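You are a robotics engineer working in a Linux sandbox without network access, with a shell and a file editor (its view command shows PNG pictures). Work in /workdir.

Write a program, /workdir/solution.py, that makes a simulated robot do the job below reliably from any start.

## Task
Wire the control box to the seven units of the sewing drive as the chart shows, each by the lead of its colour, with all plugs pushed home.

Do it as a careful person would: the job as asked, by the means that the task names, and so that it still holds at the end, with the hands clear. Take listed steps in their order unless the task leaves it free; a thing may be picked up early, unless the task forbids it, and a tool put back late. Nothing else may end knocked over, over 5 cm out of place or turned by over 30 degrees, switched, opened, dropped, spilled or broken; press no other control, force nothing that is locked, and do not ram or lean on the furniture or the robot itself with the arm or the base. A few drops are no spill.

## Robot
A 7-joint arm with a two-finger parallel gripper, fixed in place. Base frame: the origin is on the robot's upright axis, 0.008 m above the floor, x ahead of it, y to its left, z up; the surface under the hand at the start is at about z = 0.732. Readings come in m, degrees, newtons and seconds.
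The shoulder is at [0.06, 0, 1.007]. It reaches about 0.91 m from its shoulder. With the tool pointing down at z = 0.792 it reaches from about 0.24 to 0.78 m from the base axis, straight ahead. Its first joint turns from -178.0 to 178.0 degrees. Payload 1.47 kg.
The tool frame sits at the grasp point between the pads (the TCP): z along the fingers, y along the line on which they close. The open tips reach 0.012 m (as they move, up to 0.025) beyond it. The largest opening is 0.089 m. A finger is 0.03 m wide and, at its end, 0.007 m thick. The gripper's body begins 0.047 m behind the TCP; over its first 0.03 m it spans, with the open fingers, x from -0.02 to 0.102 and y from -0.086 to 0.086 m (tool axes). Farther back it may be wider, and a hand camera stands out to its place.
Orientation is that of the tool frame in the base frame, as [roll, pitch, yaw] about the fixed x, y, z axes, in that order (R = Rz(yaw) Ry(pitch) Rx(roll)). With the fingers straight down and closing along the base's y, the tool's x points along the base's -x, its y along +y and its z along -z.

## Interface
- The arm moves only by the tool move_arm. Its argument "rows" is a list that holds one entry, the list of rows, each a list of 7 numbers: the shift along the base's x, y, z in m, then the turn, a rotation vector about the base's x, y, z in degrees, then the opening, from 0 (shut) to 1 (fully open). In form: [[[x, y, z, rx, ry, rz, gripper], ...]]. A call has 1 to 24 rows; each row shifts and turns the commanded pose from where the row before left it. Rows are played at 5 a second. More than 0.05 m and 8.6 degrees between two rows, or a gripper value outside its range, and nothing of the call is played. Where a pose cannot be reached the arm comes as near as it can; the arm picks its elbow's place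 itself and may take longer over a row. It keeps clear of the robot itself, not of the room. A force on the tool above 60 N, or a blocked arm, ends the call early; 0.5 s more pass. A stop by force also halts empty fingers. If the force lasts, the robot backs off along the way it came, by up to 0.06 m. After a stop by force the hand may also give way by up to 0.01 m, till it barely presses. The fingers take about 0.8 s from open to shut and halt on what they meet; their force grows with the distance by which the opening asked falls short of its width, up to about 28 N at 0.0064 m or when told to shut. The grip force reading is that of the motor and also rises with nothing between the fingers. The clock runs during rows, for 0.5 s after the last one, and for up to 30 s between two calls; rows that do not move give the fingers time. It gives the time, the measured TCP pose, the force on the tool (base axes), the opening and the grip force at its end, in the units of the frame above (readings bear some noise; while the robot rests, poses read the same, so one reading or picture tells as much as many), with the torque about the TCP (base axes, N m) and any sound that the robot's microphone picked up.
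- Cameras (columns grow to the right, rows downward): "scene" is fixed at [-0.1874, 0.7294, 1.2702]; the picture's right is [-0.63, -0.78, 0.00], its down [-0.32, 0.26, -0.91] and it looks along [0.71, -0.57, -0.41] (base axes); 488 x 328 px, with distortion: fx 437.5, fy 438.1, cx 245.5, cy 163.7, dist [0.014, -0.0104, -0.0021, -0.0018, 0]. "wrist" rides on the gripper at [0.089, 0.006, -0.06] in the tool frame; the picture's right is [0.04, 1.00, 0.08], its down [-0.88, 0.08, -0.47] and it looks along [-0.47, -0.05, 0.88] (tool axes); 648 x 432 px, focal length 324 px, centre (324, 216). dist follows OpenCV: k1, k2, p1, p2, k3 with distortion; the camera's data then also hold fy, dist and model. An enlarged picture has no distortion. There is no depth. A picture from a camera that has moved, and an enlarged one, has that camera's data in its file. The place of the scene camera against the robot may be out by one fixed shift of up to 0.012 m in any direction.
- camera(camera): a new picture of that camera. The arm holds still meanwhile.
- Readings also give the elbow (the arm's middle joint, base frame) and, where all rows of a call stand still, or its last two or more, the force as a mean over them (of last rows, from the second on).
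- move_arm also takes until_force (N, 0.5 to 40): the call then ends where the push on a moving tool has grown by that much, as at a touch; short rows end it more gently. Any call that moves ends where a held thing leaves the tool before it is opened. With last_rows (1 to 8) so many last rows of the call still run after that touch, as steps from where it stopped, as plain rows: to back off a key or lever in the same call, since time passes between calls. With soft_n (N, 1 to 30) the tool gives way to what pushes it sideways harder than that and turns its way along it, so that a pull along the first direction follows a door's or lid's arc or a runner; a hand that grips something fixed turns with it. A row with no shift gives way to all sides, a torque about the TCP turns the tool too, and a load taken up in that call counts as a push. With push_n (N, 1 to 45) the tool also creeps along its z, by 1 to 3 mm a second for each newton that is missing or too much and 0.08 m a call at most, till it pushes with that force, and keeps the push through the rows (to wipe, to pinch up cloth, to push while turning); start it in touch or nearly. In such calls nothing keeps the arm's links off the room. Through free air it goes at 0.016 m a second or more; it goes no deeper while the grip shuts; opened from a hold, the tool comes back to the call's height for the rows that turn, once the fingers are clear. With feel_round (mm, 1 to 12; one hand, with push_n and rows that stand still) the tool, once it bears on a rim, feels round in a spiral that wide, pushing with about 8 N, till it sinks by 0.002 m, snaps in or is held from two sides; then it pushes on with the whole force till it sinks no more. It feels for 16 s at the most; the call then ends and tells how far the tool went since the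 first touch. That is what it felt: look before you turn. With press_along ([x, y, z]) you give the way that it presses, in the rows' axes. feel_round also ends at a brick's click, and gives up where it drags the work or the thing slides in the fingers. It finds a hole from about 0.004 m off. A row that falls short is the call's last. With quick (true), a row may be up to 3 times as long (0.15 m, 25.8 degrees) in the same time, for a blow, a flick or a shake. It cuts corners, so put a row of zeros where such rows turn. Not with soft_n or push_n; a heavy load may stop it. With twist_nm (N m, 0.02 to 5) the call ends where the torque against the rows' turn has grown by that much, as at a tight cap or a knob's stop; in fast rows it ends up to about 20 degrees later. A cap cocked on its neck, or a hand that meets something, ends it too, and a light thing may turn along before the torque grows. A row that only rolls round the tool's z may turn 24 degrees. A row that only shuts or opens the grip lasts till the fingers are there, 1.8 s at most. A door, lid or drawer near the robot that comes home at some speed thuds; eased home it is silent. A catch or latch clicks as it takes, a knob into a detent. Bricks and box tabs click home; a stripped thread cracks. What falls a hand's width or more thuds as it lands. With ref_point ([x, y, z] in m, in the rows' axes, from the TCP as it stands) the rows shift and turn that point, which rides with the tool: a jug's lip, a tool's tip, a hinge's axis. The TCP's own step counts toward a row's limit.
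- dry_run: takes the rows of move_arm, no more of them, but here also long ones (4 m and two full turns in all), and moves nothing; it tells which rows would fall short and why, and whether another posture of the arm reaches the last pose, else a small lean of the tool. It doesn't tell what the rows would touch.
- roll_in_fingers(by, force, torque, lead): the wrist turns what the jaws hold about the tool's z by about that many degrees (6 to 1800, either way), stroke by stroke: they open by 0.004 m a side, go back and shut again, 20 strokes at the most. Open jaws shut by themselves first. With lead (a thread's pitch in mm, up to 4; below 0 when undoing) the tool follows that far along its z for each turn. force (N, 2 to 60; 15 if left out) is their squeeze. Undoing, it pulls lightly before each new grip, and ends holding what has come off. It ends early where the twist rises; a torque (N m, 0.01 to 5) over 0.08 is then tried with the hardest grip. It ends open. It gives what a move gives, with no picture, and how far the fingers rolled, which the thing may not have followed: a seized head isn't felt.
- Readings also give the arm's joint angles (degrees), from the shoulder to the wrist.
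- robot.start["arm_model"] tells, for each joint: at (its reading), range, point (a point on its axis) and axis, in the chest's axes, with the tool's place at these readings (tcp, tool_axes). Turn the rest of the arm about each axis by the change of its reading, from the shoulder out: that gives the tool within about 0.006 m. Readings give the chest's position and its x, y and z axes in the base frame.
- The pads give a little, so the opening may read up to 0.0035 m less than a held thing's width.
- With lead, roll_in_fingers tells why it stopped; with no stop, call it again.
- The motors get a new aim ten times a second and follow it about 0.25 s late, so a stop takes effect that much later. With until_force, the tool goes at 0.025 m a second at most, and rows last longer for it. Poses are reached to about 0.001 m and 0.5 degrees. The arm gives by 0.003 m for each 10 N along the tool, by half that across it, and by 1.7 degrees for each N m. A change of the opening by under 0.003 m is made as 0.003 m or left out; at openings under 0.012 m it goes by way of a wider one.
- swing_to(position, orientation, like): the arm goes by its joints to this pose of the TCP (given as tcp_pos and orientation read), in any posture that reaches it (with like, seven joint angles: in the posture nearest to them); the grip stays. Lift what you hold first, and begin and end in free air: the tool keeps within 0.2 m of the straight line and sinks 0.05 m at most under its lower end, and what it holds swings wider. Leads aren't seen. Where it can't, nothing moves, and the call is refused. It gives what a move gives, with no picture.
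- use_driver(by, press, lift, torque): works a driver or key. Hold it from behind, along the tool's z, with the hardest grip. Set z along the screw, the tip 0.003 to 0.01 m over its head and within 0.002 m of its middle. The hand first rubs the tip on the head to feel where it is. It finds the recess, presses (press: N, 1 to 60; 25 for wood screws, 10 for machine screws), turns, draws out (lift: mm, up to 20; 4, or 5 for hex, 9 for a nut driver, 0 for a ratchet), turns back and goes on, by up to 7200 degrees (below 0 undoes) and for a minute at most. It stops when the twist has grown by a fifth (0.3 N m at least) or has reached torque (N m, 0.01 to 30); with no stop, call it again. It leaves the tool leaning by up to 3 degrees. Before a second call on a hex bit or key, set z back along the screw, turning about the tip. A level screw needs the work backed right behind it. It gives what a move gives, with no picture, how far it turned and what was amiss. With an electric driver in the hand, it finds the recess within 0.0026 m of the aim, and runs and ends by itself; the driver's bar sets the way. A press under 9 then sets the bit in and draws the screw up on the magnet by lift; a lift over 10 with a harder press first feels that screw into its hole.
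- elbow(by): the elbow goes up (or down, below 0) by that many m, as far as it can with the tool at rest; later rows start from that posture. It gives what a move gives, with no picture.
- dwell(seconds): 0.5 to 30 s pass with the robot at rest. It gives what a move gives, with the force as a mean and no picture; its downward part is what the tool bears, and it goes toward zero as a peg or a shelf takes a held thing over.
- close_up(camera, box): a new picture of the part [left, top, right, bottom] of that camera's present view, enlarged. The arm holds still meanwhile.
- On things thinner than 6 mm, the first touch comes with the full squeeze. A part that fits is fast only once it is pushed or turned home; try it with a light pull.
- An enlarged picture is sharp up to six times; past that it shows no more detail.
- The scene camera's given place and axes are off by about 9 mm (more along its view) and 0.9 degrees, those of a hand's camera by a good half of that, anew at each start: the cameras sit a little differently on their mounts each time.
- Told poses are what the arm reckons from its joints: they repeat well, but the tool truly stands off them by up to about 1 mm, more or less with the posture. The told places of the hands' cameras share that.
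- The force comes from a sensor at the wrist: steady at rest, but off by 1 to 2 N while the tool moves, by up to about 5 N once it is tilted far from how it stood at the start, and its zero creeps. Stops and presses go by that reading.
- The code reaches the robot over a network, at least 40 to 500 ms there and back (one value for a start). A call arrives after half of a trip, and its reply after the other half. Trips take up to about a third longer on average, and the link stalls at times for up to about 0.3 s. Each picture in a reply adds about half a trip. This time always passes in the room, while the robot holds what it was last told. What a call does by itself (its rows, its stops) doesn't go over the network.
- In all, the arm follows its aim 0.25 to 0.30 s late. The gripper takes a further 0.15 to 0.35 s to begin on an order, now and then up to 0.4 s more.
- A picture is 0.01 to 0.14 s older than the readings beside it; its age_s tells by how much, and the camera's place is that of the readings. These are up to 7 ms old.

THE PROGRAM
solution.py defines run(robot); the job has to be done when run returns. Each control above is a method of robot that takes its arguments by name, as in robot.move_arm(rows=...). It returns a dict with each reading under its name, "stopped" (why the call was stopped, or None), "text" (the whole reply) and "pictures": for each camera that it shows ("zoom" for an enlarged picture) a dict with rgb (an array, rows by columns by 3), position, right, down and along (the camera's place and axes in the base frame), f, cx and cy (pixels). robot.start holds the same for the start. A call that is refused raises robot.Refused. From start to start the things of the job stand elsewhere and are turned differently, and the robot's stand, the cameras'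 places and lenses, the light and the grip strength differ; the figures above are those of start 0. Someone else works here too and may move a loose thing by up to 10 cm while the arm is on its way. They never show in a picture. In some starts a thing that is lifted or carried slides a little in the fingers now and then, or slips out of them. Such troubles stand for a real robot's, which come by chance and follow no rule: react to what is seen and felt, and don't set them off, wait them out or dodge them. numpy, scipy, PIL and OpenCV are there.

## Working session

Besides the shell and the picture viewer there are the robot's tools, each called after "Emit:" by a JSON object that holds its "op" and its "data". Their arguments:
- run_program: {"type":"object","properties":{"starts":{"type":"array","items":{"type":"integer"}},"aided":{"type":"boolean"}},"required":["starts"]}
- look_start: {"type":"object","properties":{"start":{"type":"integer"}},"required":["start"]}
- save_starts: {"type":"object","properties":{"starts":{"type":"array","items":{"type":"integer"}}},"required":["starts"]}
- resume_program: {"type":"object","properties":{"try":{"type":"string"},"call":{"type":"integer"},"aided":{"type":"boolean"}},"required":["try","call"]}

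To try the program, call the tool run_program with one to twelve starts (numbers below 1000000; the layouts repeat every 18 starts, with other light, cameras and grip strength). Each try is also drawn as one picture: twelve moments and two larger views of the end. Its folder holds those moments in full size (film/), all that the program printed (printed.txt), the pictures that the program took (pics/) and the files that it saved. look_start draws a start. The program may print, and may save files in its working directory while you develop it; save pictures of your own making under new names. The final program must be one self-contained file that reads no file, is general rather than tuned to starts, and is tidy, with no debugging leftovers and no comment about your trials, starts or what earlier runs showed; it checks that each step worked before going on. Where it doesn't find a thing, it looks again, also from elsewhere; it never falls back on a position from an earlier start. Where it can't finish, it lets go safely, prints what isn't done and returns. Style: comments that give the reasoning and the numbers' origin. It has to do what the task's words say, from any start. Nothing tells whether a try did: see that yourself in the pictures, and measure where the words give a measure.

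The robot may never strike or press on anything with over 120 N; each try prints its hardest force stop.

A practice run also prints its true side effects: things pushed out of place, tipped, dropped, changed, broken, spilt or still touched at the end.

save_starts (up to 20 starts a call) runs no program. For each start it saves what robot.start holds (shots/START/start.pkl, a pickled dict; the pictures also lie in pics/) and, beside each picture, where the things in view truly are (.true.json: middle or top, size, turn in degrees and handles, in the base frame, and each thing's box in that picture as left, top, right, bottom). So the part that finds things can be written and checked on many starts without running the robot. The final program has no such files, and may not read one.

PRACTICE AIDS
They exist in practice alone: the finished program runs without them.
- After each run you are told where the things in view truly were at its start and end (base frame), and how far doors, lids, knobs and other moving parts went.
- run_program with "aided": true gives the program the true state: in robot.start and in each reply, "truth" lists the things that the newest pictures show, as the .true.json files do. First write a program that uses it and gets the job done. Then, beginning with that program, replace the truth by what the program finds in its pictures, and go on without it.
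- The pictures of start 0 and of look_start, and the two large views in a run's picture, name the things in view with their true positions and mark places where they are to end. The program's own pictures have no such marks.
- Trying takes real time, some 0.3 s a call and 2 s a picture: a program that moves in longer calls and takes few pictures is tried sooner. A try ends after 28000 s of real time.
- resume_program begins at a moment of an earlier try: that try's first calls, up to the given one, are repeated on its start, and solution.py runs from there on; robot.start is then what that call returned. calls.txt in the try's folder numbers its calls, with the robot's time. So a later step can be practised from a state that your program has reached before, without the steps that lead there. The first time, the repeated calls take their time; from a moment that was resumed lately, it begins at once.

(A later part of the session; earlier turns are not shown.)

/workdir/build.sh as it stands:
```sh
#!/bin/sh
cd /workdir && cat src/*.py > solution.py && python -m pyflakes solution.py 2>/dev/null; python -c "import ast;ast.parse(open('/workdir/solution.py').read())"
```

```bash
cd /workdir && ./build.sh && wc -l solution.py && diff -rq src src_v11; cat final.sh; cat fin; ls runs 2>/dev/null | tail -5; ls
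```

```text
1993 solution.py
#!/bin/sh
# builds the tidy file (no DEV lines) into $1
cd /workdir && python3 - "$1" <<'PY'
import glob,re,sys,ast
t=''.join(open(f).read() for f in sorted(glob.glob('src/*.py')) if 'z_dev' not in f)
t=''.join(l for l in t.splitlines(True) if '# DEV' not in l)
t=re.sub(r'\n{4,}','\n\n\n',t)
lines=t.split('\n');out=[]
for i,l in enumerate(lines):
    prev=next((p for p in reversed(out) if p),None)
    top=l and not l[0].isspace()
    if top and prev is not None and out[-1]=='' and i>14 and (l.startswith(('def ','class ')) or prev[0].isspace()):
        while out[-1]=='': out.pop()
        out+=['','']
    out.append(l)
t='\n'.join(out).rstrip()+'\n'
ast.parse(t)
open(sys.argv[1],'w').write(t)
PY
#!/bin/bash
for d in runs/$1_start*; do echo -n "${d#runs/} $(cat $d/printed.txt | tr '\n' ' ' | cut -c1-300): "; grep -E "^seated" $d/log.txt | tail -18 | python3 -c "
import sys,re
d={}
for l in sys.stdin:
    m=re.match(r'(seated\w*) (.*?) (\[.*)',l); f=eval(m.group(3)); d[m.group(2)]=(m.group(1),max(f))
print(sum(v[0]=='seated' for v in d.values()),'seated, least score',min(v[1][0] for v in d.values()),'most gap',-min(v[1][1] for v in d.values()))
"; done
049_start99
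050_start91
051_start150
052_start133
053_start114
ba0.py
build.sh
cal0.npy
data
dev.py
e1.py
e2.py
e3.py
e4.py
e5.py
e6.py
e7.py
e8.py
e9.py
ed.py
edge_tail.py
ev.py
fin
final.sh
kin.py
lg
miss.py
mk.sh
mont.py
ov.py
pic.py
pics
ports.py
prof.py
resume.txt
resume_body.py
resume_tail.py
rp.py
runs
shots
snapf.py
snapf2.py
solution.py
sq
src
src_v1
src_v10
src_v11
src_v2
src_v3
src_v4
src_v5
src_v6
src_v7
src_v8
src_v9
st.py
start0
t1.py
t10.py
t11.py
t12.py
t13.py
t14.py
t15.py
t16.py
t17.py
t18.py
t19.py
t2.py
t20.py
t21.py
t22.py
t23.py
t24.py
t25.py
t26.py
t3.py
t30.py
t31.py
t32.py
t4.py
t40.py
t41.py
t42.py
t43.py
t5.py
t50.py
t51.py
t52.py
t53.py
t54.py
t55.py
t6.py
t60.py
t61.py
t62.py
t63.py
t7.py
t8.py
t9.py
t_rough.py
tk.py
util.py
v
xlib.py
```

Emit:
{"op": "run_program", "data": {"starts": [108,109,111,112,113,117,120,123,127,138,151,168]}}

```text
start 108: the program ran to its end; ended at 1645 s after 1048 calls; force stops 0; side effects: none; picture: runs/054_start108/film.png
truly, at the start (base frame, m): blue lead middle [0.545, 0.271, 0.735]; blue plug middle [0.523, 0.527, 0.738], turned 3.0 degrees; blue plug middle [0.57, 0.018, 0.738], turned -167.0 degrees; green lead middle [0.526, 0.038, 0.735]; green plug middle [0.551, 0.294, 0.738], turned -12.0 degrees; green plug middle [0.506, -0.219, 0.738], turned 175.0 degrees; yellow lead middle [0.335, 0.113, 0.735]; yellow plug middle [0.335, 0.362, 0.738], turned 17.0 degrees; yellow plug middle [0.322, -0.125, 0.738], turned -139.0 degrees; red lead middle [0.478, 0.101, 0.737]; red plug middle [0.438, 0.344, 0.738], turned 18.0 degrees; red plug middle [0.412, -0.132, 0.738], turned 136.0 degrees; white lead middle [0.373, 0.016, 0.735]; white plug middle [0.394, 0.271, 0.738], turned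 -5.0 degrees; white plug middle [0.36, -0.24, 0.738], turned 178.0 degrees; orange lead middle [0.477, 0.195, 0.735]
truly, at the end (base frame, m): blue lead middle [0.515, 0.311, 0.75]; blue plug middle [0.564, 0.468, 0.776], turned -87.0 degrees; blue plug middle [0.576, 0.198, 0.776], turned -87.0 degrees; green lead middle [0.482, 0.15, 0.755]; green plug middle [0.573, 0.278, 0.776], turned -87.0 degrees; green plug middle [0.578, 0.163, 0.776], turned -87.0 degrees; yellow lead middle [0.449, 0.25, 0.753]; yellow plug middle [0.569, 0.363, 0.776], turned -88.0 degrees; yellow plug middle [0.579, 0.128, 0.776], turned -88.0 degrees; red lead middle [0.466, -0.038, 0.755]; red plug middle [0.579, 0.093, 0.776], turned 93.0 degrees; red plug middle [0.59, -0.171, 0.776], turned 92.0 degrees; white lead middle [0.476, -0.101, 0.755]; white plug middle [0.58, 0.059, 0.776], turned -87.0 degrees; white plug middle [0.594, -0.246, 0.776], turned -88.0 degrees; orange lead middle [0.46, -0.03, 0.748]

start 109: the program ran to its end; ended at 1674 s after 1054 calls; force stops 0; side effects: none; picture: runs/054_start109/film.png
truly, at the start (base frame, m): blue lead middle [0.409, 0.345, 0.742]; blue plug middle [0.487, 0.582, 0.744], turned -41.0 degrees; blue plug middle [0.427, 0.105, 0.744], turned -152.0 degrees; green lead middle [0.553, 0.261, 0.741]; green plug middle [0.578, 0.492, 0.744], turned 27.0 degrees; green plug middle [0.514, 0.022, 0.744], turned -176.0 degrees; yellow lead middle [0.362, 0.334, 0.743]; yellow plug middle [0.326, 0.558, 0.744], turned 64.0 degrees; yellow plug middle [0.309, 0.085, 0.745], turned 159.0 degrees; red lead middle [0.515, 0.169, 0.742]; red plug middle [0.575, 0.389, 0.744], turned -37.0 degrees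; red plug middle [0.53, -0.06, 0.744], turned 141.0 degrees; white lead middle [0.33, 0.233, 0.741]; white plug middle [0.328, 0.488, 0.744], turned 0.0 degrees; white plug middle [0.329, -0.022, 0.744], turned -180.0 degrees; orange lead middle [0.428, 0.264, 0.743]
truly, at the end (base frame, m): blue lead middle [0.5, 0.506, 0.76]; blue plug middle [0.632, 0.632, 0.781], turned -97.0 degrees; blue plug middle [0.601, 0.36, 0.781], turned -97.0 degrees; green lead middle [0.48, 0.367, 0.755]; green plug middle [0.611, 0.443, 0.781], turned -96.0 degrees; green plug middle [0.598, 0.326, 0.781], turned -96.0 degrees; yellow lead middle [0.486, 0.429, 0.759]; yellow plug middle [0.62, 0.528, 0.781], turned -96.0 degrees; yellow plug middle [0.594, 0.292, 0.781], turned -96.0 degrees; red lead middle [0.474, 0.166, 0.753]; red plug middle [0.588, 0.26, 0.78], turned -98.0 degrees; red plug middle [0.558, -0.003, 0.78], turned -98.0 degrees; white lead middle [0.46, 0.091, 0.759]; white plug middle [0.584, 0.226, 0.781], turned -96.0 degrees; white plug middle [0.55, -0.078, 0.781], turned -97.0 degrees; orange lead middle [0.464, 0.189, 0.756]

start 111: the program ran to its end; ended at 1253 s after 800 calls; force stops 0; side effects: none; picture: runs/054_start111/film.png
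truly, at the start (base frame, m): blue lead middle [0.423, 0.168, 0.742]; blue plug middle [0.416, 0.414, 0.745], turned -27.0 degrees; blue plug middle [0.412, -0.082, 0.745], turned 168.0 degrees; green lead middle [0.589, 0.022, 0.742]; green plug middle [0.595, 0.28, 0.745], turned -2.0 degrees; green plug middle [0.581, -0.236, 0.745], turned 178.0 degrees; yellow lead middle [0.387, 0.229, 0.742]; yellow plug middle [0.391, 0.471, 0.745], turned -34.0 degrees; yellow plug middle [0.375, -0.022, 0.745], turned 174.0 degrees; red lead middle [0.556, 0.137, 0.742]; red plug middle [0.577, 0.387, 0.745], turned -20.0 degrees; red plug middle [0.577, -0.116, 0.745], turned 179.0 degrees; white lead middle [0.347, 0.109, 0.742]; white plug middle [0.347, 0.356, 0.745], turned 20.0 degrees; white plug middle [0.337, -0.141, 0.745], turned -167.0 degrees; orange lead middle [0.522, 0.326, 0.742]
truly, at the end (base frame, m): blue lead middle [0.491, 0.397, 0.758]; blue plug middle [0.612, 0.533, 0.782], turned -90.0 degrees; blue plug middle [0.609, 0.262, 0.782], turned -91.0 degrees; green lead middle [0.501, 0.273, 0.758]; green plug middle [0.61, 0.343, 0.782], turned -90.0 degrees; green plug middle [0.609, 0.227, 0.782], turned -90.0 degrees; yellow lead middle [0.485, 0.311, 0.759]; yellow plug middle [0.611, 0.428, 0.782], turned -91.0 degrees; yellow plug middle [0.609, 0.193, 0.783], turned -91.0 degrees; red lead middle [0.488, 0.03, 0.757]; red plug middle [0.606, 0.158, 0.782], turned -90.0 degrees; red plug middle [0.603, -0.107, 0.782], turned -91.0 degrees; white lead middle [0.493, -0.03, 0.761]; white plug middle [0.606, 0.123, 0.783], turned -91.0 degrees; white plug middle [0.603, -0.182, 0.782], turned -91.0 degrees; orange lead middle [0.502,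 0.068, 0.76]

start 112: the program ran to its end; ended at 1220 s after 764 calls; force stops 0; side effects: none; picture: runs/054_start112/film.png
truly, at the start (base frame, m): blue lead middle [0.316, 0.45, 0.743]; blue plug middle [0.125, 0.61, 0.746], turned 71.0 degrees; blue plug middle [0.445, 0.236, 0.746], turned -158.0 degrees; green lead middle [0.428, 0.407, 0.743]; green plug middle [0.266, 0.608, 0.746], turned 39.0 degrees; green plug middle [0.588, 0.203, 0.746], turned -142.0 degrees; yellow lead middle [0.208, 0.32, 0.745]; yellow plug middle [0.039, 0.488, 0.746], turned 79.0 degrees; yellow plug middle [0.349, 0.125, 0.746], turned -107.0 degrees; red lead middle [0.329, 0.397, 0.744]; red plug middle [0.119, 0.54, 0.746], turned 58.0 degrees; red plug middle [0.498, 0.213, 0.746], turned -150.0 degrees; white lead middle [0.281, 0.158, 0.742]; white plug middle [0.13, 0.345, 0.746], turned 66.0 degrees; white plug middle [0.437, -0.017, 0.746], turned -111.0 degrees; orange lead middle [0.378, 0.328, 0.745]
truly, at the end (base frame, m): blue lead middle [0.228, 0.522, 0.759]; blue plug middle [0.241, 0.698, 0.784], turned -52.0 degrees; blue plug middle [0.407, 0.485, 0.784], turned -52.0 degrees; green lead middle [0.365, 0.449, 0.759]; green plug middle [0.358, 0.549, 0.784], turned -52.0 degrees; green plug middle [0.429, 0.458, 0.785], turned -51.0 degrees; yellow lead middle [0.274, 0.453, 0.761]; yellow plug middle [0.305, 0.615, 0.784], turned -52.0 degrees; yellow plug middle [0.45, 0.43, 0.785], turned -52.0 degrees; red lead middle [0.457, 0.233, 0.759]; red plug middle [0.47, 0.402, 0.784], turned -53.0 degrees; red plug middle [0.633, 0.193, 0.784], turned -52.0 degrees; white lead middle [0.5, 0.185, 0.763]; white plug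 middle [0.492, 0.374, 0.784], turned -52.0 degrees; white plug middle [0.68, 0.134, 0.784], turned -52.0 degrees; orange lead middle [0.431, 0.255, 0.759]

start 113: the program ran to its end; ended at 3022 s after 1782 calls; force stops 0; side effects: none; picture: runs/054_start113/film.png
truly, at the start (base frame, m): blue lead middle [0.424, 0.229, 0.739]; blue plug middle [0.52, 0.457, 0.741], turned -27.0 degrees; blue plug middle [0.394, -0.019, 0.741], turned 173.0 degrees; green lead middle [0.527, 0.122, 0.739]; green plug middle [0.514, 0.366, 0.741], turned 10.0 degrees; green plug middle [0.567, -0.124, 0.741], turned -167.0 degrees; yellow lead middle [0.374, 0.284, 0.738]; yellow plug middle [0.384, 0.542, 0.741], turned -3.0 degrees; yellow plug middle [0.36, 0.027, 0.741], turned 177.0 degrees; red lead middle [0.548, 0.005, 0.738]; red plug middle [0.588, 0.253, 0.741], turned -7.0 degrees; red plug middle [0.544, -0.244, 0.741], turned -160.0 degrees; white lead middle [0.296, 0.06, 0.738]; white plug middle [0.302, 0.296, 0.741], turned -27.0 degrees; white plug middle [0.331, -0.187, 0.741], turned -170.0 degrees; orange lead middle [0.476, 0.26, 0.738]
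truly, at the end (base frame, m): green lead middle [0.488, 0.221, 0.751]; yellow lead middle [0.47, 0.295, 0.758]; red lead middle [0.472, -0.028, 0.756]; red plug middle [0.564, -0.129, 0.778], turned 89.0 degrees; white lead middle [0.466, -0.037, 0.753]; white plug middle [0.562, -0.203, 0.777], turned -94.0 degrees; orange lead middle [0.515, 0.078, 0.759]; orange plug middle [0.571, -0.048, 0.777], turned -95.0 degrees; purple lead middle [0.469, 0.049, 0.756]; purple plug middle [0.455, -0.111, 0.749], turned -48.0 degrees
Not done: the purple lead is not in the unit for port 7.

start 117: the program ran to its end; ended at 1160 s after 749 calls; force stops 0; side effects: none; picture: runs/054_start117/film.png
truly, at the start (base frame, m): blue lead middle [0.426, 0.114, 0.746]; blue plug middle [0.409, 0.358, 0.75], turned 13.0 degrees; blue plug middle [0.426, -0.123, 0.749], turned -143.0 degrees; green lead middle [0.484, -0.014, 0.748]; green plug middle [0.563, 0.209, 0.749], turned -55.0 degrees; green plug middle [0.455, -0.267, 0.749], turned 168.0 degrees; yellow lead middle [0.372, 0.174, 0.746]; yellow plug middle [0.387, 0.432, 0.749], turned -4.0 degrees; yellow plug middle [0.379, -0.083, 0.749], turned -169.0 degrees; red lead middle [0.508, 0.083, 0.746]; red plug middle [0.51, 0.335, 0.749], turned -9.0 degrees; red plug middle [0.556, -0.158, 0.749], turned 172.0 degrees; white lead middle [0.338, 0.097, 0.746]; white plug middle [0.327, 0.353, 0.749], turned 2.0 degrees; white plug middle [0.348, -0.159, 0.749], turned -175.0 degrees; orange lead middle [0.478, 0.146, 0.746]
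truly, at the end (base frame, m): blue lead middle [0.486, 0.314, 0.762]; blue plug middle [0.606, 0.428, 0.787], turned -93.0 degrees; blue plug middle [0.591, 0.159, 0.787], turned -94.0 degrees; green lead middle [0.495, 0.128, 0.763]; green plug middle [0.596, 0.239, 0.787], turned -93.0 degrees; green plug middle [0.589, 0.124, 0.787], turned -93.0 degrees; yellow lead middle [0.47, 0.215, 0.765]; yellow plug middle [0.601, 0.323, 0.787], turned -93.0 degrees; yellow plug middle [0.587, 0.089, 0.787], turned -93.0 degrees; red lead middle [0.497, -0.033, 0.766]; red plug middle [0.583, 0.054, 0.787], turned -94.0 degrees; red plug middle [0.568, -0.21, 0.787], turned -95.0 degrees; white lead middle [0.461, -0.128, 0.766]; white plug middle [0.581, 0.019, 0.787], turned -93.0 degrees; white plug middle [0.564, -0.285, 0.787], turned -94.0 degrees; orange lead middle [0.448, -0.058, 0.76]

start 120: the program ran to its end; ended at 1330 s after 854 calls; force stops 0; side effects: none; picture: runs/054_start120/film.png
truly, at the start (base frame, m): blue lead middle [0.198, 0.525, 0.74]; blue plug middle [0.022, 0.712, 0.743], turned 43.0 degrees; blue plug middle [0.371, 0.335, 0.743], turned -137.0 degrees; green lead middle [0.351, 0.554, 0.74]; green plug middle [0.192, 0.73, 0.743], turned 26.0 degrees; green plug middle [0.489, 0.359, 0.743], turned 168.0 degrees; yellow lead middle [0.184, 0.428, 0.74]; yellow plug middle [-0.011, 0.579, 0.743], turned 58.0 degrees; yellow plug middle [0.351, 0.263, 0.743], turned -84.0 degrees; red lead middle [0.283, 0.467, 0.74]; red plug middle [0.09, 0.588, 0.743], turned 95.0 degrees; red plug middle [0.454, 0.289, 0.743], turned -122.0 degrees; white lead middle [0.24, 0.3, 0.74]; white plug middle [0.077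, 0.492, 0.743], turned 27.0 degrees; white plug middle [0.397, 0.105, 0.743], turned -159.0 degrees; orange lead middle [0.294, 0.498, 0.74]
truly, at the end (base frame, m): blue lead middle [0.19, 0.623, 0.756]; blue plug middle [0.19, 0.803, 0.779], turned -49.0 degrees; blue plug middle [0.369, 0.594, 0.779], turned -50.0 degrees; green lead middle [0.323, 0.559, 0.759]; green plug middle [0.314, 0.659, 0.779], turned -49.0 degrees; green plug middle [0.391, 0.569, 0.779], turned -50.0 degrees; yellow lead middle [0.236, 0.56, 0.756]; yellow plug middle [0.259, 0.723, 0.779], turned -50.0 degrees; yellow plug middle [0.413, 0.543, 0.779], turned -49.0 degrees; red lead middle [0.43, 0.341, 0.755]; red plug middle [0.433, 0.517, 0.779], turned -49.0 degrees; red plug middle [0.605, 0.316, 0.779], turned -49.0 degrees; white lead middle [0.471, 0.303, 0.76]; white plug middle [0.455, 0.491, 0.779], turned -49.0 degrees; white plug middle [0.654, 0.259, 0.779], turned -50.0 degrees; orange lead middle [0.452, 0.374, 0.769]

start 123: the program ran to its end; ended at 1563 s after 785 calls; force stops 0; side effects: none; picture: runs/054_start123/film.png
truly, at the start (base frame, m): blue lead middle [0.38, 0.239, 0.749]; blue plug middle [0.365, 0.495, 0.752], turned 3.0 degrees; blue plug middle [0.39, -0.018, 0.752], turned -177.0 degrees; green lead middle [0.449, 0.135, 0.749]; green plug middle [0.399, 0.387, 0.752], turned 11.0 degrees; green plug middle [0.497, -0.118, 0.752], turned -168.0 degrees; yellow lead middle [0.322, 0.157, 0.75]; yellow plug middle [0.32, 0.411, 0.752], turned -8.0 degrees; yellow plug middle [0.321, -0.098, 0.752], turned 171.0 degrees; red lead middle [0.432, 0.079, 0.75]; red plug middle [0.463, 0.333, 0.752], turned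 -5.0 degrees; red plug middle [0.399, -0.174, 0.752], turned 172.0 degrees; white lead middle [0.334, 0.068, 0.751]; white plug middle [0.349, 0.321, 0.752], turned 6.0 degrees; white plug middle [0.28, -0.18, 0.752], turned 162.0 degrees; orange lead middle [0.529, 0.215, 0.749]
truly, at the end (base frame, m): blue lead middle [0.424, 0.355, 0.765]; blue plug middle [0.537, 0.491, 0.789], turned -88.0 degrees; blue plug middle [0.546, 0.217, 0.789], turned -88.0 degrees; green lead middle [0.428, 0.244, 0.763]; green plug middle [0.543, 0.301, 0.789], turned -88.0 degrees; green plug middle [0.547, 0.183, 0.789], turned -88.0 degrees; yellow lead middle [0.428, 0.283, 0.766]; yellow plug middle [0.541, 0.386, 0.789], turned -88.0 degrees; yellow plug middle [0.548, 0.15, 0.789], turned -88.0 degrees; red lead middle [0.437, -0.009, 0.767]; red plug middle [0.547, 0.116, 0.788], turned 92.0 degrees; red plug middle [0.556, -0.149, 0.788], turned 91.0 degrees; white lead middle [0.444, -0.073, 0.767]; white plug middle [0.549, 0.082, 0.789], turned -88.0 degrees; white plug middle [0.559, -0.224, 0.789], turned -89.0 degrees; orange lead middle [0.433, 0.027, 0.765]

start 127: the program ran to its end; ended at 1675 s after 1056 calls; force stops 0; side effects: none; picture: runs/054_start127/film.png
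truly, at the start (base frame, m): blue lead middle [0.411, 0.345, 0.742]; blue plug middle [0.486, 0.584, 0.744], turned -38.0 degrees; blue plug middle [0.427, 0.105, 0.744], turned -152.0 degrees; green lead middle [0.555, 0.267, 0.741]; green plug middle [0.582, 0.509, 0.744], turned 19.0 degrees; green plug middle [0.514, 0.022, 0.744], turned -174.0 degrees; yellow lead middle [0.36, 0.333, 0.742]; yellow plug middle [0.327, 0.557, 0.744], turned 64.0 degrees; yellow plug middle [0.308, 0.083, 0.745], turned 162.0 degrees; red lead middle [0.514, 0.168, 0.742]; red plug middle [0.575, 0.388, 0.744], turned -37.0 degrees; red plug middle [0.532, -0.066, 0.744], turned 148.0 degrees; white lead middle [0.33, 0.233, 0.741]; white plug middle [0.328, 0.488, 0.744], turned 0.0 degrees; white plug middle [0.329, -0.022, 0.744], turned -180.0 degrees; orange lead middle [0.429, 0.264, 0.743]
truly, at the end (base frame, m): blue lead middle [0.5, 0.509, 0.76]; blue plug middle [0.632, 0.632, 0.781], turned -97.0 degrees; blue plug middle [0.601, 0.36, 0.781], turned -97.0 degrees; green lead middle [0.481, 0.369, 0.755]; green plug middle [0.611, 0.443, 0.781], turned -96.0 degrees; green plug middle [0.598, 0.326, 0.781], turned -96.0 degrees; yellow lead middle [0.494, 0.442, 0.758]; yellow plug middle [0.621, 0.528, 0.781], turned -96.0 degrees; yellow plug middle [0.594, 0.293, 0.781], turned -96.0 degrees; red lead middle [0.472, 0.165, 0.753]; red plug middle [0.588, 0.26, 0.781], turned -97.0 degrees; red plug middle [0.559, -0.004, 0.781], turned -98.0 degrees; white lead middle [0.461, 0.084, 0.758]; white plug middle [0.585, 0.226, 0.781], turned -96.0 degrees; white plug middle [0.55, -0.078, 0.781], turned -97.0 degrees; orange lead middle [0.465, 0.19, 0.756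]

start 138: the program ran to its end; ended at 1197 s after 709 calls; force stops 0; side effects: none; picture: runs/054_start138/film.png
truly, at the start (base frame, m): blue lead middle [0.198, 0.525, 0.74]; blue plug middle [0.022, 0.712, 0.743], turned 43.0 degrees; blue plug middle [0.371, 0.335, 0.743], turned -137.0 degrees; green lead middle [0.348, 0.557, 0.74]; green plug middle [0.186, 0.738, 0.743], turned 33.0 degrees; green plug middle [0.475, 0.354, 0.743], turned 164.0 degrees; yellow lead middle [0.188, 0.429, 0.74]; yellow plug middle [-0.013, 0.58, 0.743], turned 58.0 degrees; yellow plug middle [0.361, 0.251, 0.743], turned -106.0 degrees; red lead middle [0.282, 0.466, 0.74]; red plug middle [0.087, 0.59, 0.743], turned 91.0 degrees; red plug middle [0.453, 0.287, 0.743], turned -124.0 degrees; white lead middle [0.238, 0.298, 0.74]; white plug middle [0.077, 0.493, 0.743], turned 27.0 degrees; white plug middle [0.401, 0.104, 0.743], turned -150.0 degrees; orange lead middle [0.292, 0.497, 0.74]
truly, at the end (base frame, m): blue lead middle [0.191, 0.621, 0.755]; blue plug middle [0.19, 0.802, 0.779], turned -49.0 degrees; blue plug middle [0.369, 0.594, 0.779], turned -50.0 degrees; green lead middle [0.305, 0.572, 0.757]; green plug middle [0.314, 0.659, 0.779], turned -50.0 degrees; green plug middle [0.391, 0.569, 0.779], turned -49.0 degrees; yellow lead middle [0.236, 0.559, 0.756]; yellow plug middle [0.259, 0.723, 0.779], turned -50.0 degrees; yellow plug middle [0.413, 0.543, 0.779], turned -49.0 degrees; red lead middle [0.429, 0.343, 0.756]; red plug middle [0.433, 0.517, 0.779], turned -49.0 degrees; red plug middle [0.605, 0.316, 0.779], turned -50.0 degrees; white lead middle [0.472, 0.303, 0.759]; white plug middle [0.455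, 0.492, 0.779], turned -50.0 degrees; white plug middle [0.654, 0.259, 0.779], turned -50.0 degrees; orange lead middle [0.41, 0.36, 0.754]

start 151: the program ran to its end; ended at 1605 s after 933 calls; force stops 0; side effects: none; picture: runs/054_start151/film.png
truly, at the start (base frame, m): blue lead middle [0.495, 0.206, 0.741]; blue plug middle [0.501, 0.454, 0.745], turned -15.0 degrees; blue plug middle [0.492, -0.037, 0.744], turned -158.0 degrees; green lead middle [0.581, 0.18, 0.741]; green plug middle [0.538, 0.435, 0.744], turned 9.0 degrees; green plug middle [0.62, -0.075, 0.744], turned -171.0 degrees; yellow lead middle [0.393, 0.239, 0.741]; yellow plug middle [0.361, 0.465, 0.744], turned -33.0 degrees; yellow plug middle [0.403, -0.004, 0.744], turned 158.0 degrees; red lead middle [0.535, 0.078, 0.741]; red plug middle [0.566, 0.331, 0.745], turned 4.0 degrees; red plug middle [0.498, -0.175, 0.744], turned 172.0 degrees; white lead middle [0.301, 0.069, 0.732]; white plug middle [0.347, 0.277, 0.746], turned -72.0 degrees; white plug middle [0.379, -0.164, 0.744], turned -162.0 degrees; orange lead middle [0.516, 0.311, 0.742]
truly, at the end (base frame, m): blue lead middle [0.482, 0.415, 0.757]; blue plug middle [0.591, 0.556, 0.782], turned -87.0 degrees; blue plug middle [0.608, 0.286, 0.782], turned -87.0 degrees; green lead middle [0.569, 0.246, 0.759]; green plug middle [0.604, 0.366, 0.782], turned -86.0 degrees; green plug middle [0.611, 0.251, 0.782], turned -87.0 degrees; yellow lead middle [0.483, 0.323, 0.758]; yellow plug middle [0.598, 0.451, 0.782], turned -87.0 degrees; yellow plug middle [0.613, 0.216, 0.782], turned -87.0 degrees; red lead middle [0.506, 0.054, 0.756]; red plug middle [0.613, 0.182, 0.782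], turned -87.0 degrees; red plug middle [0.629, -0.083, 0.782], turned -87.0 degrees; white lead middle [0.515, -0.022, 0.76]; white plug middle [0.615, 0.147, 0.782], turned -87.0 degrees; white plug middle [0.634, -0.158, 0.782], turned -87.0 degrees; orange lead middle [0.503, 0.021, 0.757]

start 168: the program ran to its end; ended at 1509 s after 971 calls; force stops 0; side effects: none; picture: runs/054_start168/film.png
truly, at the start (base frame, m): blue lead middle [0.406, 0.38, 0.743]; blue plug middle [0.299, 0.609, 0.746], turned 25.0 degrees; blue plug middle [0.579, 0.213, 0.746], turned -104.0 degrees; green lead middle [0.486, 0.4, 0.743]; green plug middle [0.353, 0.601, 0.746], turned 13.0 degrees; green plug middle [0.62, 0.203, 0.746], turned -175.0 degrees; yellow lead middle [0.29, 0.378, 0.745]; yellow plug middle [0.131, 0.58, 0.746], turned 44.0 degrees; yellow plug middle [0.434, 0.165, 0.747], turned -152.0 degrees; red lead middle [0.397, 0.306, 0.744]; red plug middle [0.244, 0.488, 0.746], turned -3.0 degrees; red plug middle [0.611, 0.176, 0.746], turned -109.0 degrees; white lead middle [0.451, 0.189, 0.745]; white plug middle [0.238, 0.323, 0.746], turned 52.0 degrees; white plug middle [0.67, 0.09, 0.746], turned -88.0 degrees; orange lead middle [0.377, 0.408, 0.745]
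truly, at the end (base frame, m): blue lead middle [0.334, 0.506, 0.757]; blue plug middle [0.306, 0.7, 0.783], turned -50.0 degrees; blue plug middle [0.478, 0.487, 0.783], turned -50.0 degrees; green lead middle [0.356, 0.433, 0.756]; green plug middle [0.425, 0.553, 0.782], turned -51.0 degrees; green plug middle [0.499, 0.461, 0.782], turned -51.0 degrees; yellow lead middle [0.395, 0.426, 0.766]; yellow plug middle [0.372, 0.619, 0.783], turned -50.0 degrees; yellow plug middle [0.521, 0.435, 0.783], turned -50.0 degrees; red lead middle [0.532, 0.232, 0.758]; red plug middle [0.54, 0.407, 0.782], turned 132.0 degrees; red plug middle [0.707, 0.202, 0.782], turned -50.0 degrees; white lead middle [0.577, 0.196, 0.758]; white plug middle [0.561, 0.382, 0.782], turned -51.0 degrees; white plug middle [0.754, 0.143, 0.782], turned -51.0 degrees; orange lead middle [0.504, 0.26, 0.763]
```

```bash
cd /workdir && ./fin 054; ./sq 054 | sed 's/stopped in row[^|]*line, //g; s/c0 w1[0-4][0-9]* =True/./g' | cut -c1-1800
```

```text
054_start108 : 14 seated, least score 0.77 most gap 2.5
054_start109 : 14 seated, least score 0.76 most gap 1.5
054_start111 : 14 seated, least score 0.81 most gap 2.0
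054_start112 : 14 seated, least score 0.82 most gap 2.0
054_start113 Not done: the purple lead is not in the unit for port 7. : 12 seated, least score 0.0 most gap 12.1
054_start117 : 14 seated, least score 0.85 most gap 1.5
054_start120 : 14 seated, least score 0.76 most gap 0.5
054_start123 : 14 seated, least score 0.78 most gap 1.0
054_start127 : 14 seated, least score 0.8 most gap 1.0
054_start138 : 14 seated, least score 0.83 most gap 2.5
054_start151 : 14 seated, least score 0.71 most gap 0.6
054_start168 : 14 seated, least score 0.84 most gap 1.5
-- 054_start108
| c0 body w161 . | c0 body w117 c0 body w164 c20 w177 REAR PUSH =True | c0 w c0 body w117 . | . | . | c0 w c0 body w143 . | c0 cord w036 c0 cord w031 c0 body w127 . | . | . | . | . | . | . | .
-- 054_start109
| . | c0 body w112 . | . | . | c0 cord w037 . | c0 w c0 body w112 . | c0 w c0 body w112 . | c0 cord w027 . | . | c0 w c0 body w139 . | . | . | . | c0 cord w027 c0 w c0 cord w037 .
-- 054_start111
| c0 body w112 . | c0 body w c0 cord w036 . | . | c0 cord w036 . | . | c0 cord w032 . | . | c0 cord w036 . | . | . | . | . | . | .
-- 054_start112
| . | . | . | . | . | . | . | c0 cord w035 . | . | c0 w147 | . | . | . | . | .
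-- 054_start113
| c0 cord w011 c0 cord w021 . | . | . | . | c0 w c0 body w141 . | c0 w c0 body w112 . | c0 cord w036 . | . | c0 w c0 body w148 . | c0 w141 CARRY HIGH 0.0144 [1.1, 4.5, -0.6] CARRY FAILED 0.0141  | c0 w144 CARRY HIGH 0.0144 [1.4, 5.5, -0.5] CARRY FAILED 0.0144  | c0 w148 CARRY HIGH 0.0148 [1.1, 6.1, -0.5] CARRY FAILED 0.0148  | . | c20 w167 CARRY HIGH 0.0173 [1.7, 7.5, -0.5] CARRY FAILED 0.0173  | c20 w173 CARRY HIGH 0.0173 [1.4, 7.3, -1.1] CARRY FAILED 0.0173  CAUGHT [3.7, 3.3, -4.9] | . | c20 w181 CARRY HIGH 0.0181 [2.2, 7.7, -0.6] CARRY FAILED 0.0181  | c20 w173 CARRY HIGH 0.012 [1.6, 6.2, -0.1] CARRY FAILED 0.012 a | . | c0 w12 c0 cord w029 HELD FAST 0.0029 c20 w177 CARRY HIGH 0.0177 [1.5, 7.1, -0.7] CARRY FAILED 0.0177  | c20 w173 CARRY HIGH 0.012 [1.4, 6.1, -1.1] CARRY FAILED 0.0116  | . | c20 cord w029 HELD FAST 0.0029 c20 cord w029 HELD FAST 0.0029 c90 w blind blind blind blind cord w029 HELD FAST 0.0029 c20 w c20 cord w029 c20 | c20 cord w036 HELD FAST 0.0036 c20 body w116 c20 w c20 body w181 HELD FAST 0.0181 c20 w167 CARRY HIGH 0.0163 [2.7, 4.8, -2.4] CARRY FAILED 0.0163  SNAG [2.7, 2.0, -2.0] SNAG [1.2, 1.3, -2.9] | c20 w123 c20 cord w036 c20 w c20 cord w036 HELD FAST 0.0036 c90 body w112 HELD FAST 0.0112 c0 w12 c0
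-- 054_start117
| c0 body w112 . | . | . | c0 cord w028 . | . | . | . | c0 cord w036 . | . | c0 body w148 . | . | c0 cord w036 . | . | .
-- 054_start120
| . | . | c0 w c0 body w109 . | . | . | c0 cord w036 c0 cord w029 c90 cord w029 c0 cord w031 . | c0 w c0 body w109 . | . | . | . | . | . | . | .
-- 054_start123
| . | . | . | . | . | c0 cord w028 . | . | c0 cord w036 . | . | . | . | c0 body w14 . | . | c0 cord w028 c0 w c0 cord w031 .
-- 054_start127
| . | c0 body w109 . | . | . | c0 cord w036 . | . | . | c0 cord w029 . | . | c0 w c0 body w14 . | c0 w112 REAR PUSH =True | c0 w112 | c0 w c0 cord w036 c0 w c0 body w112 . | . | c0 cord w029 c0 w blind blind c0 cord w029 .
-- 054_start138
| . | . | c0 w c0 body w112 . | . | . | c0 cord w031 . | . | . | . | c0 cord w037 . | . | . | . | .
-- 054_start151
| . | c0 body w11 . | . | c0 body w c0 body w c0 cord w034 c0 cord w03 . | . | c0 w c0 body w . | . | c0 body w144 . | . | . | . | . | . | .
-- 054_start168
| . | . | . | c0 w c0 body w14 . | . | . | c0 cord w036 c0 cord w028 c0 body w c0 cord w032 c0 cord w032 . | . | c0 cord w036 . | . | c0 body w112 HELD FAST 0.0112 . | . | . | c0 cord w044 HELD FAST 0.0044 c90 cord w036 c0 cord w036 .
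```

View /workdir/runs/054_start113/film.png

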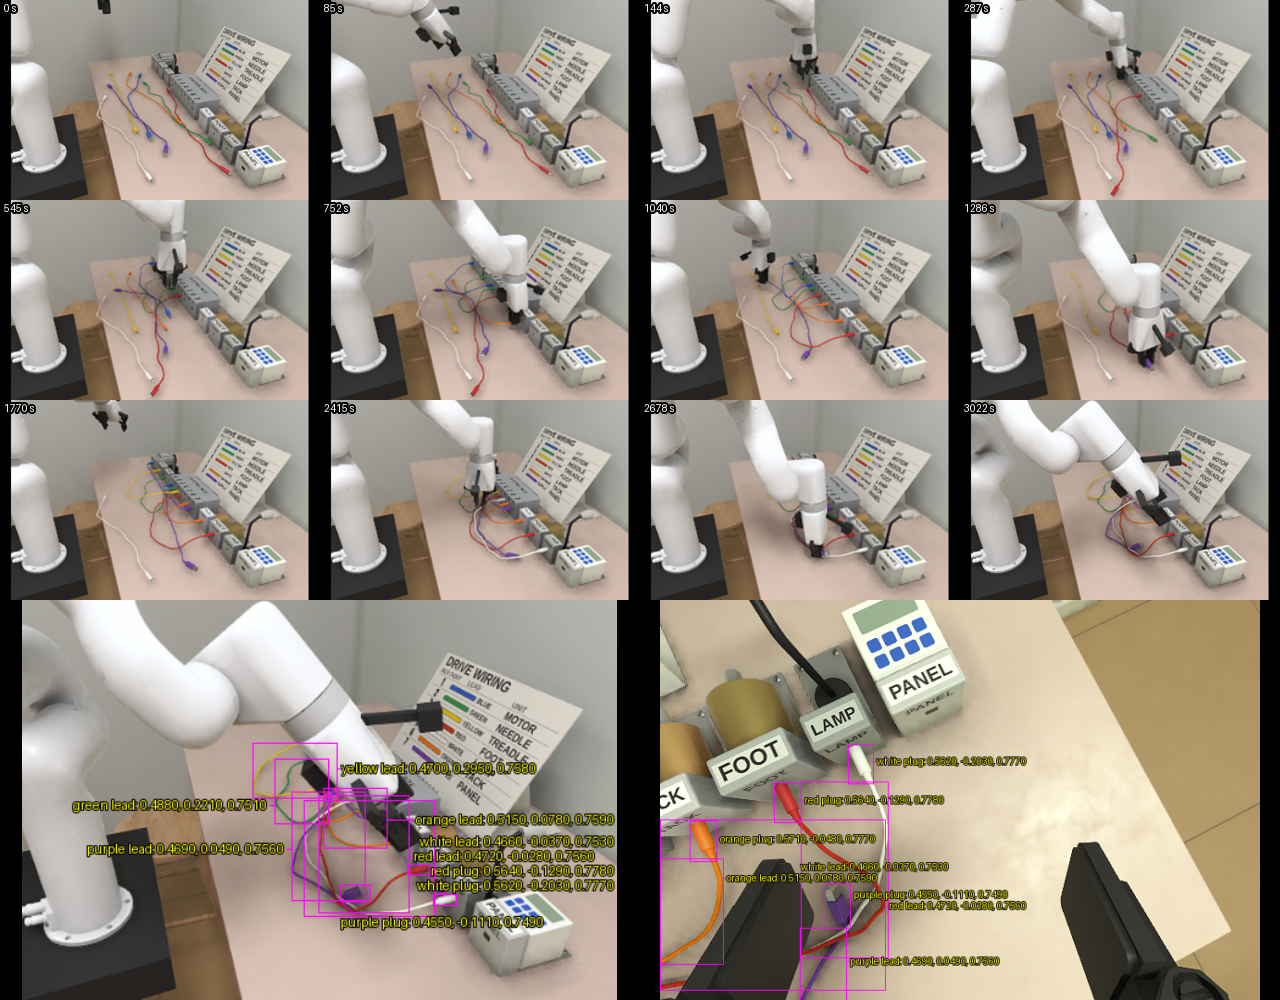

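```bash
cd /workdir && ./lg 054_start113 170 | grep -n -E "pick|CARRY|CAUGHT|HELD|SNAG|=True|free|draw|snare" | head -70; ls runs/054_start113 | head; cat ov.py | head -40
```

```text
98:CARRY HIGH 0.0144 [1.1, 4.5, -0.6]
99:CARRY FAILED 0.0141 stopped in row 3: the force on the tool changed by as much as was asked; the commanded pose now lies on the row's line, as far along as the tool got
105:CARRY HIGH 0.0144 [1.4, 5.5, -0.5]
106:CARRY FAILED 0.0144 stopped in row 3: the force on the tool changed by as much as was asked; the commanded pose now lies on the row's line, as far along as the tool got
112:CARRY HIGH 0.0148 [1.1, 6.1, -0.5]
113:CARRY FAILED 0.0148 stopped in row 3: the force on the tool changed by as much as was asked; the commanded pose now lies on the row's line, as far along as the tool got
125:CARRY HIGH 0.0173 [1.7, 7.5, -0.5]
126:CARRY FAILED 0.0173 stopped in row 3: the force on the tool changed by as much as was asked; the commanded pose now lies on the row's line, as far along as the tool got
132:CARRY HIGH 0.0173 [1.4, 7.3, -1.1]
133:CARRY FAILED 0.0173 stopped in row 2: the force on the tool changed by as much as was asked; the commanded pose now lies on the row's line, as far along as the tool got
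134:CAUGHT [3.7, 3.3, -4.9]
146:CARRY HIGH 0.0181 [2.2, 7.7, -0.6]
147:CARRY FAILED 0.0181 stopped in row 3: the force on the tool changed by as much as was asked; the commanded pose now lies on the row's line, as far along as the tool got
153:CARRY HIGH 0.012 [1.6, 6.2, -0.1]
154:CARRY FAILED 0.012 stopped in row 3: the force on the tool changed by as much as was asked; the commanded pose now lies on the row's line, as far along as the tool got
170:HELD FAST 0.0029
175:CARRY HIGH 0.0177 [1.5, 7.1, -0.7]
176:CARRY FAILED 0.0177 stopped in row 3: the force on the tool changed by as much as was asked; the commanded pose now lies on the row's line, as far along as the tool got
182:CARRY HIGH 0.012 [1.4, 6.1, -1.1]
183:CARRY FAILED 0.0116 stopped in row 3: the force on the tool changed by as much as was asked; the commanded pose now lies on the row's line, as far along as the tool got
194:HELD FAST 0.0029
198:HELD FAST 0.0029
210:HELD FAST 0.0029
226:HELD FAST 0.0036
238:HELD FAST 0.0181
243:CARRY HIGH 0.0163 [2.7, 4.8, -2.4]
244:CARRY FAILED 0.0163 stopped in row 2: the force on the tool changed by as much as was asked; the commanded pose now lies on the row's line, as far along as the tool got
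245:SNAG [2.7, 2.0, -2.0]
246:SNAG [1.2, 1.3, -2.9]
263:HELD FAST 0.0036
267:HELD FAST 0.0112
calls.txt
film
film.png
hand000211.pkl
hand000272.pkl
hand000353.pkl
hand000419.pkl
hand000584.pkl
hand000745.pkl
hand000860.pkl
exec(open('dev.py').read())
r=sys.argv[1];ims=[]
for t in sys.argv[2:]:
    f=min(glob.glob(f'runs/{r}/stock*.pkl'),key=lambda f:abs(int(f[-10:-4])-float(t)))
    views,bench,pal,S=undump(f)
    L,O=np.meshgrid(np.arange(.6,-.6,-.0016),np.arange(-.04,.42,.0016))
    P=bench.at(L,O,0*L+.003);im=np.zeros(L.shape+(3,),np.uint8);best=np.full(L.shape,9.)
    for v in views:
        s=v.sample(P);d=np.linalg.norm((P-v.place)[...,:2],axis=-1)+2*(s.max(-1)<60)+9*~v.shows(P,1)
        im[d<best]=s[d<best];best=np.minimum(best,d)
    cv2.putText(im,f[-10:-4],(5,15),0,.5,(255,255,255));ims.append(im)
grid(ims,2)
```

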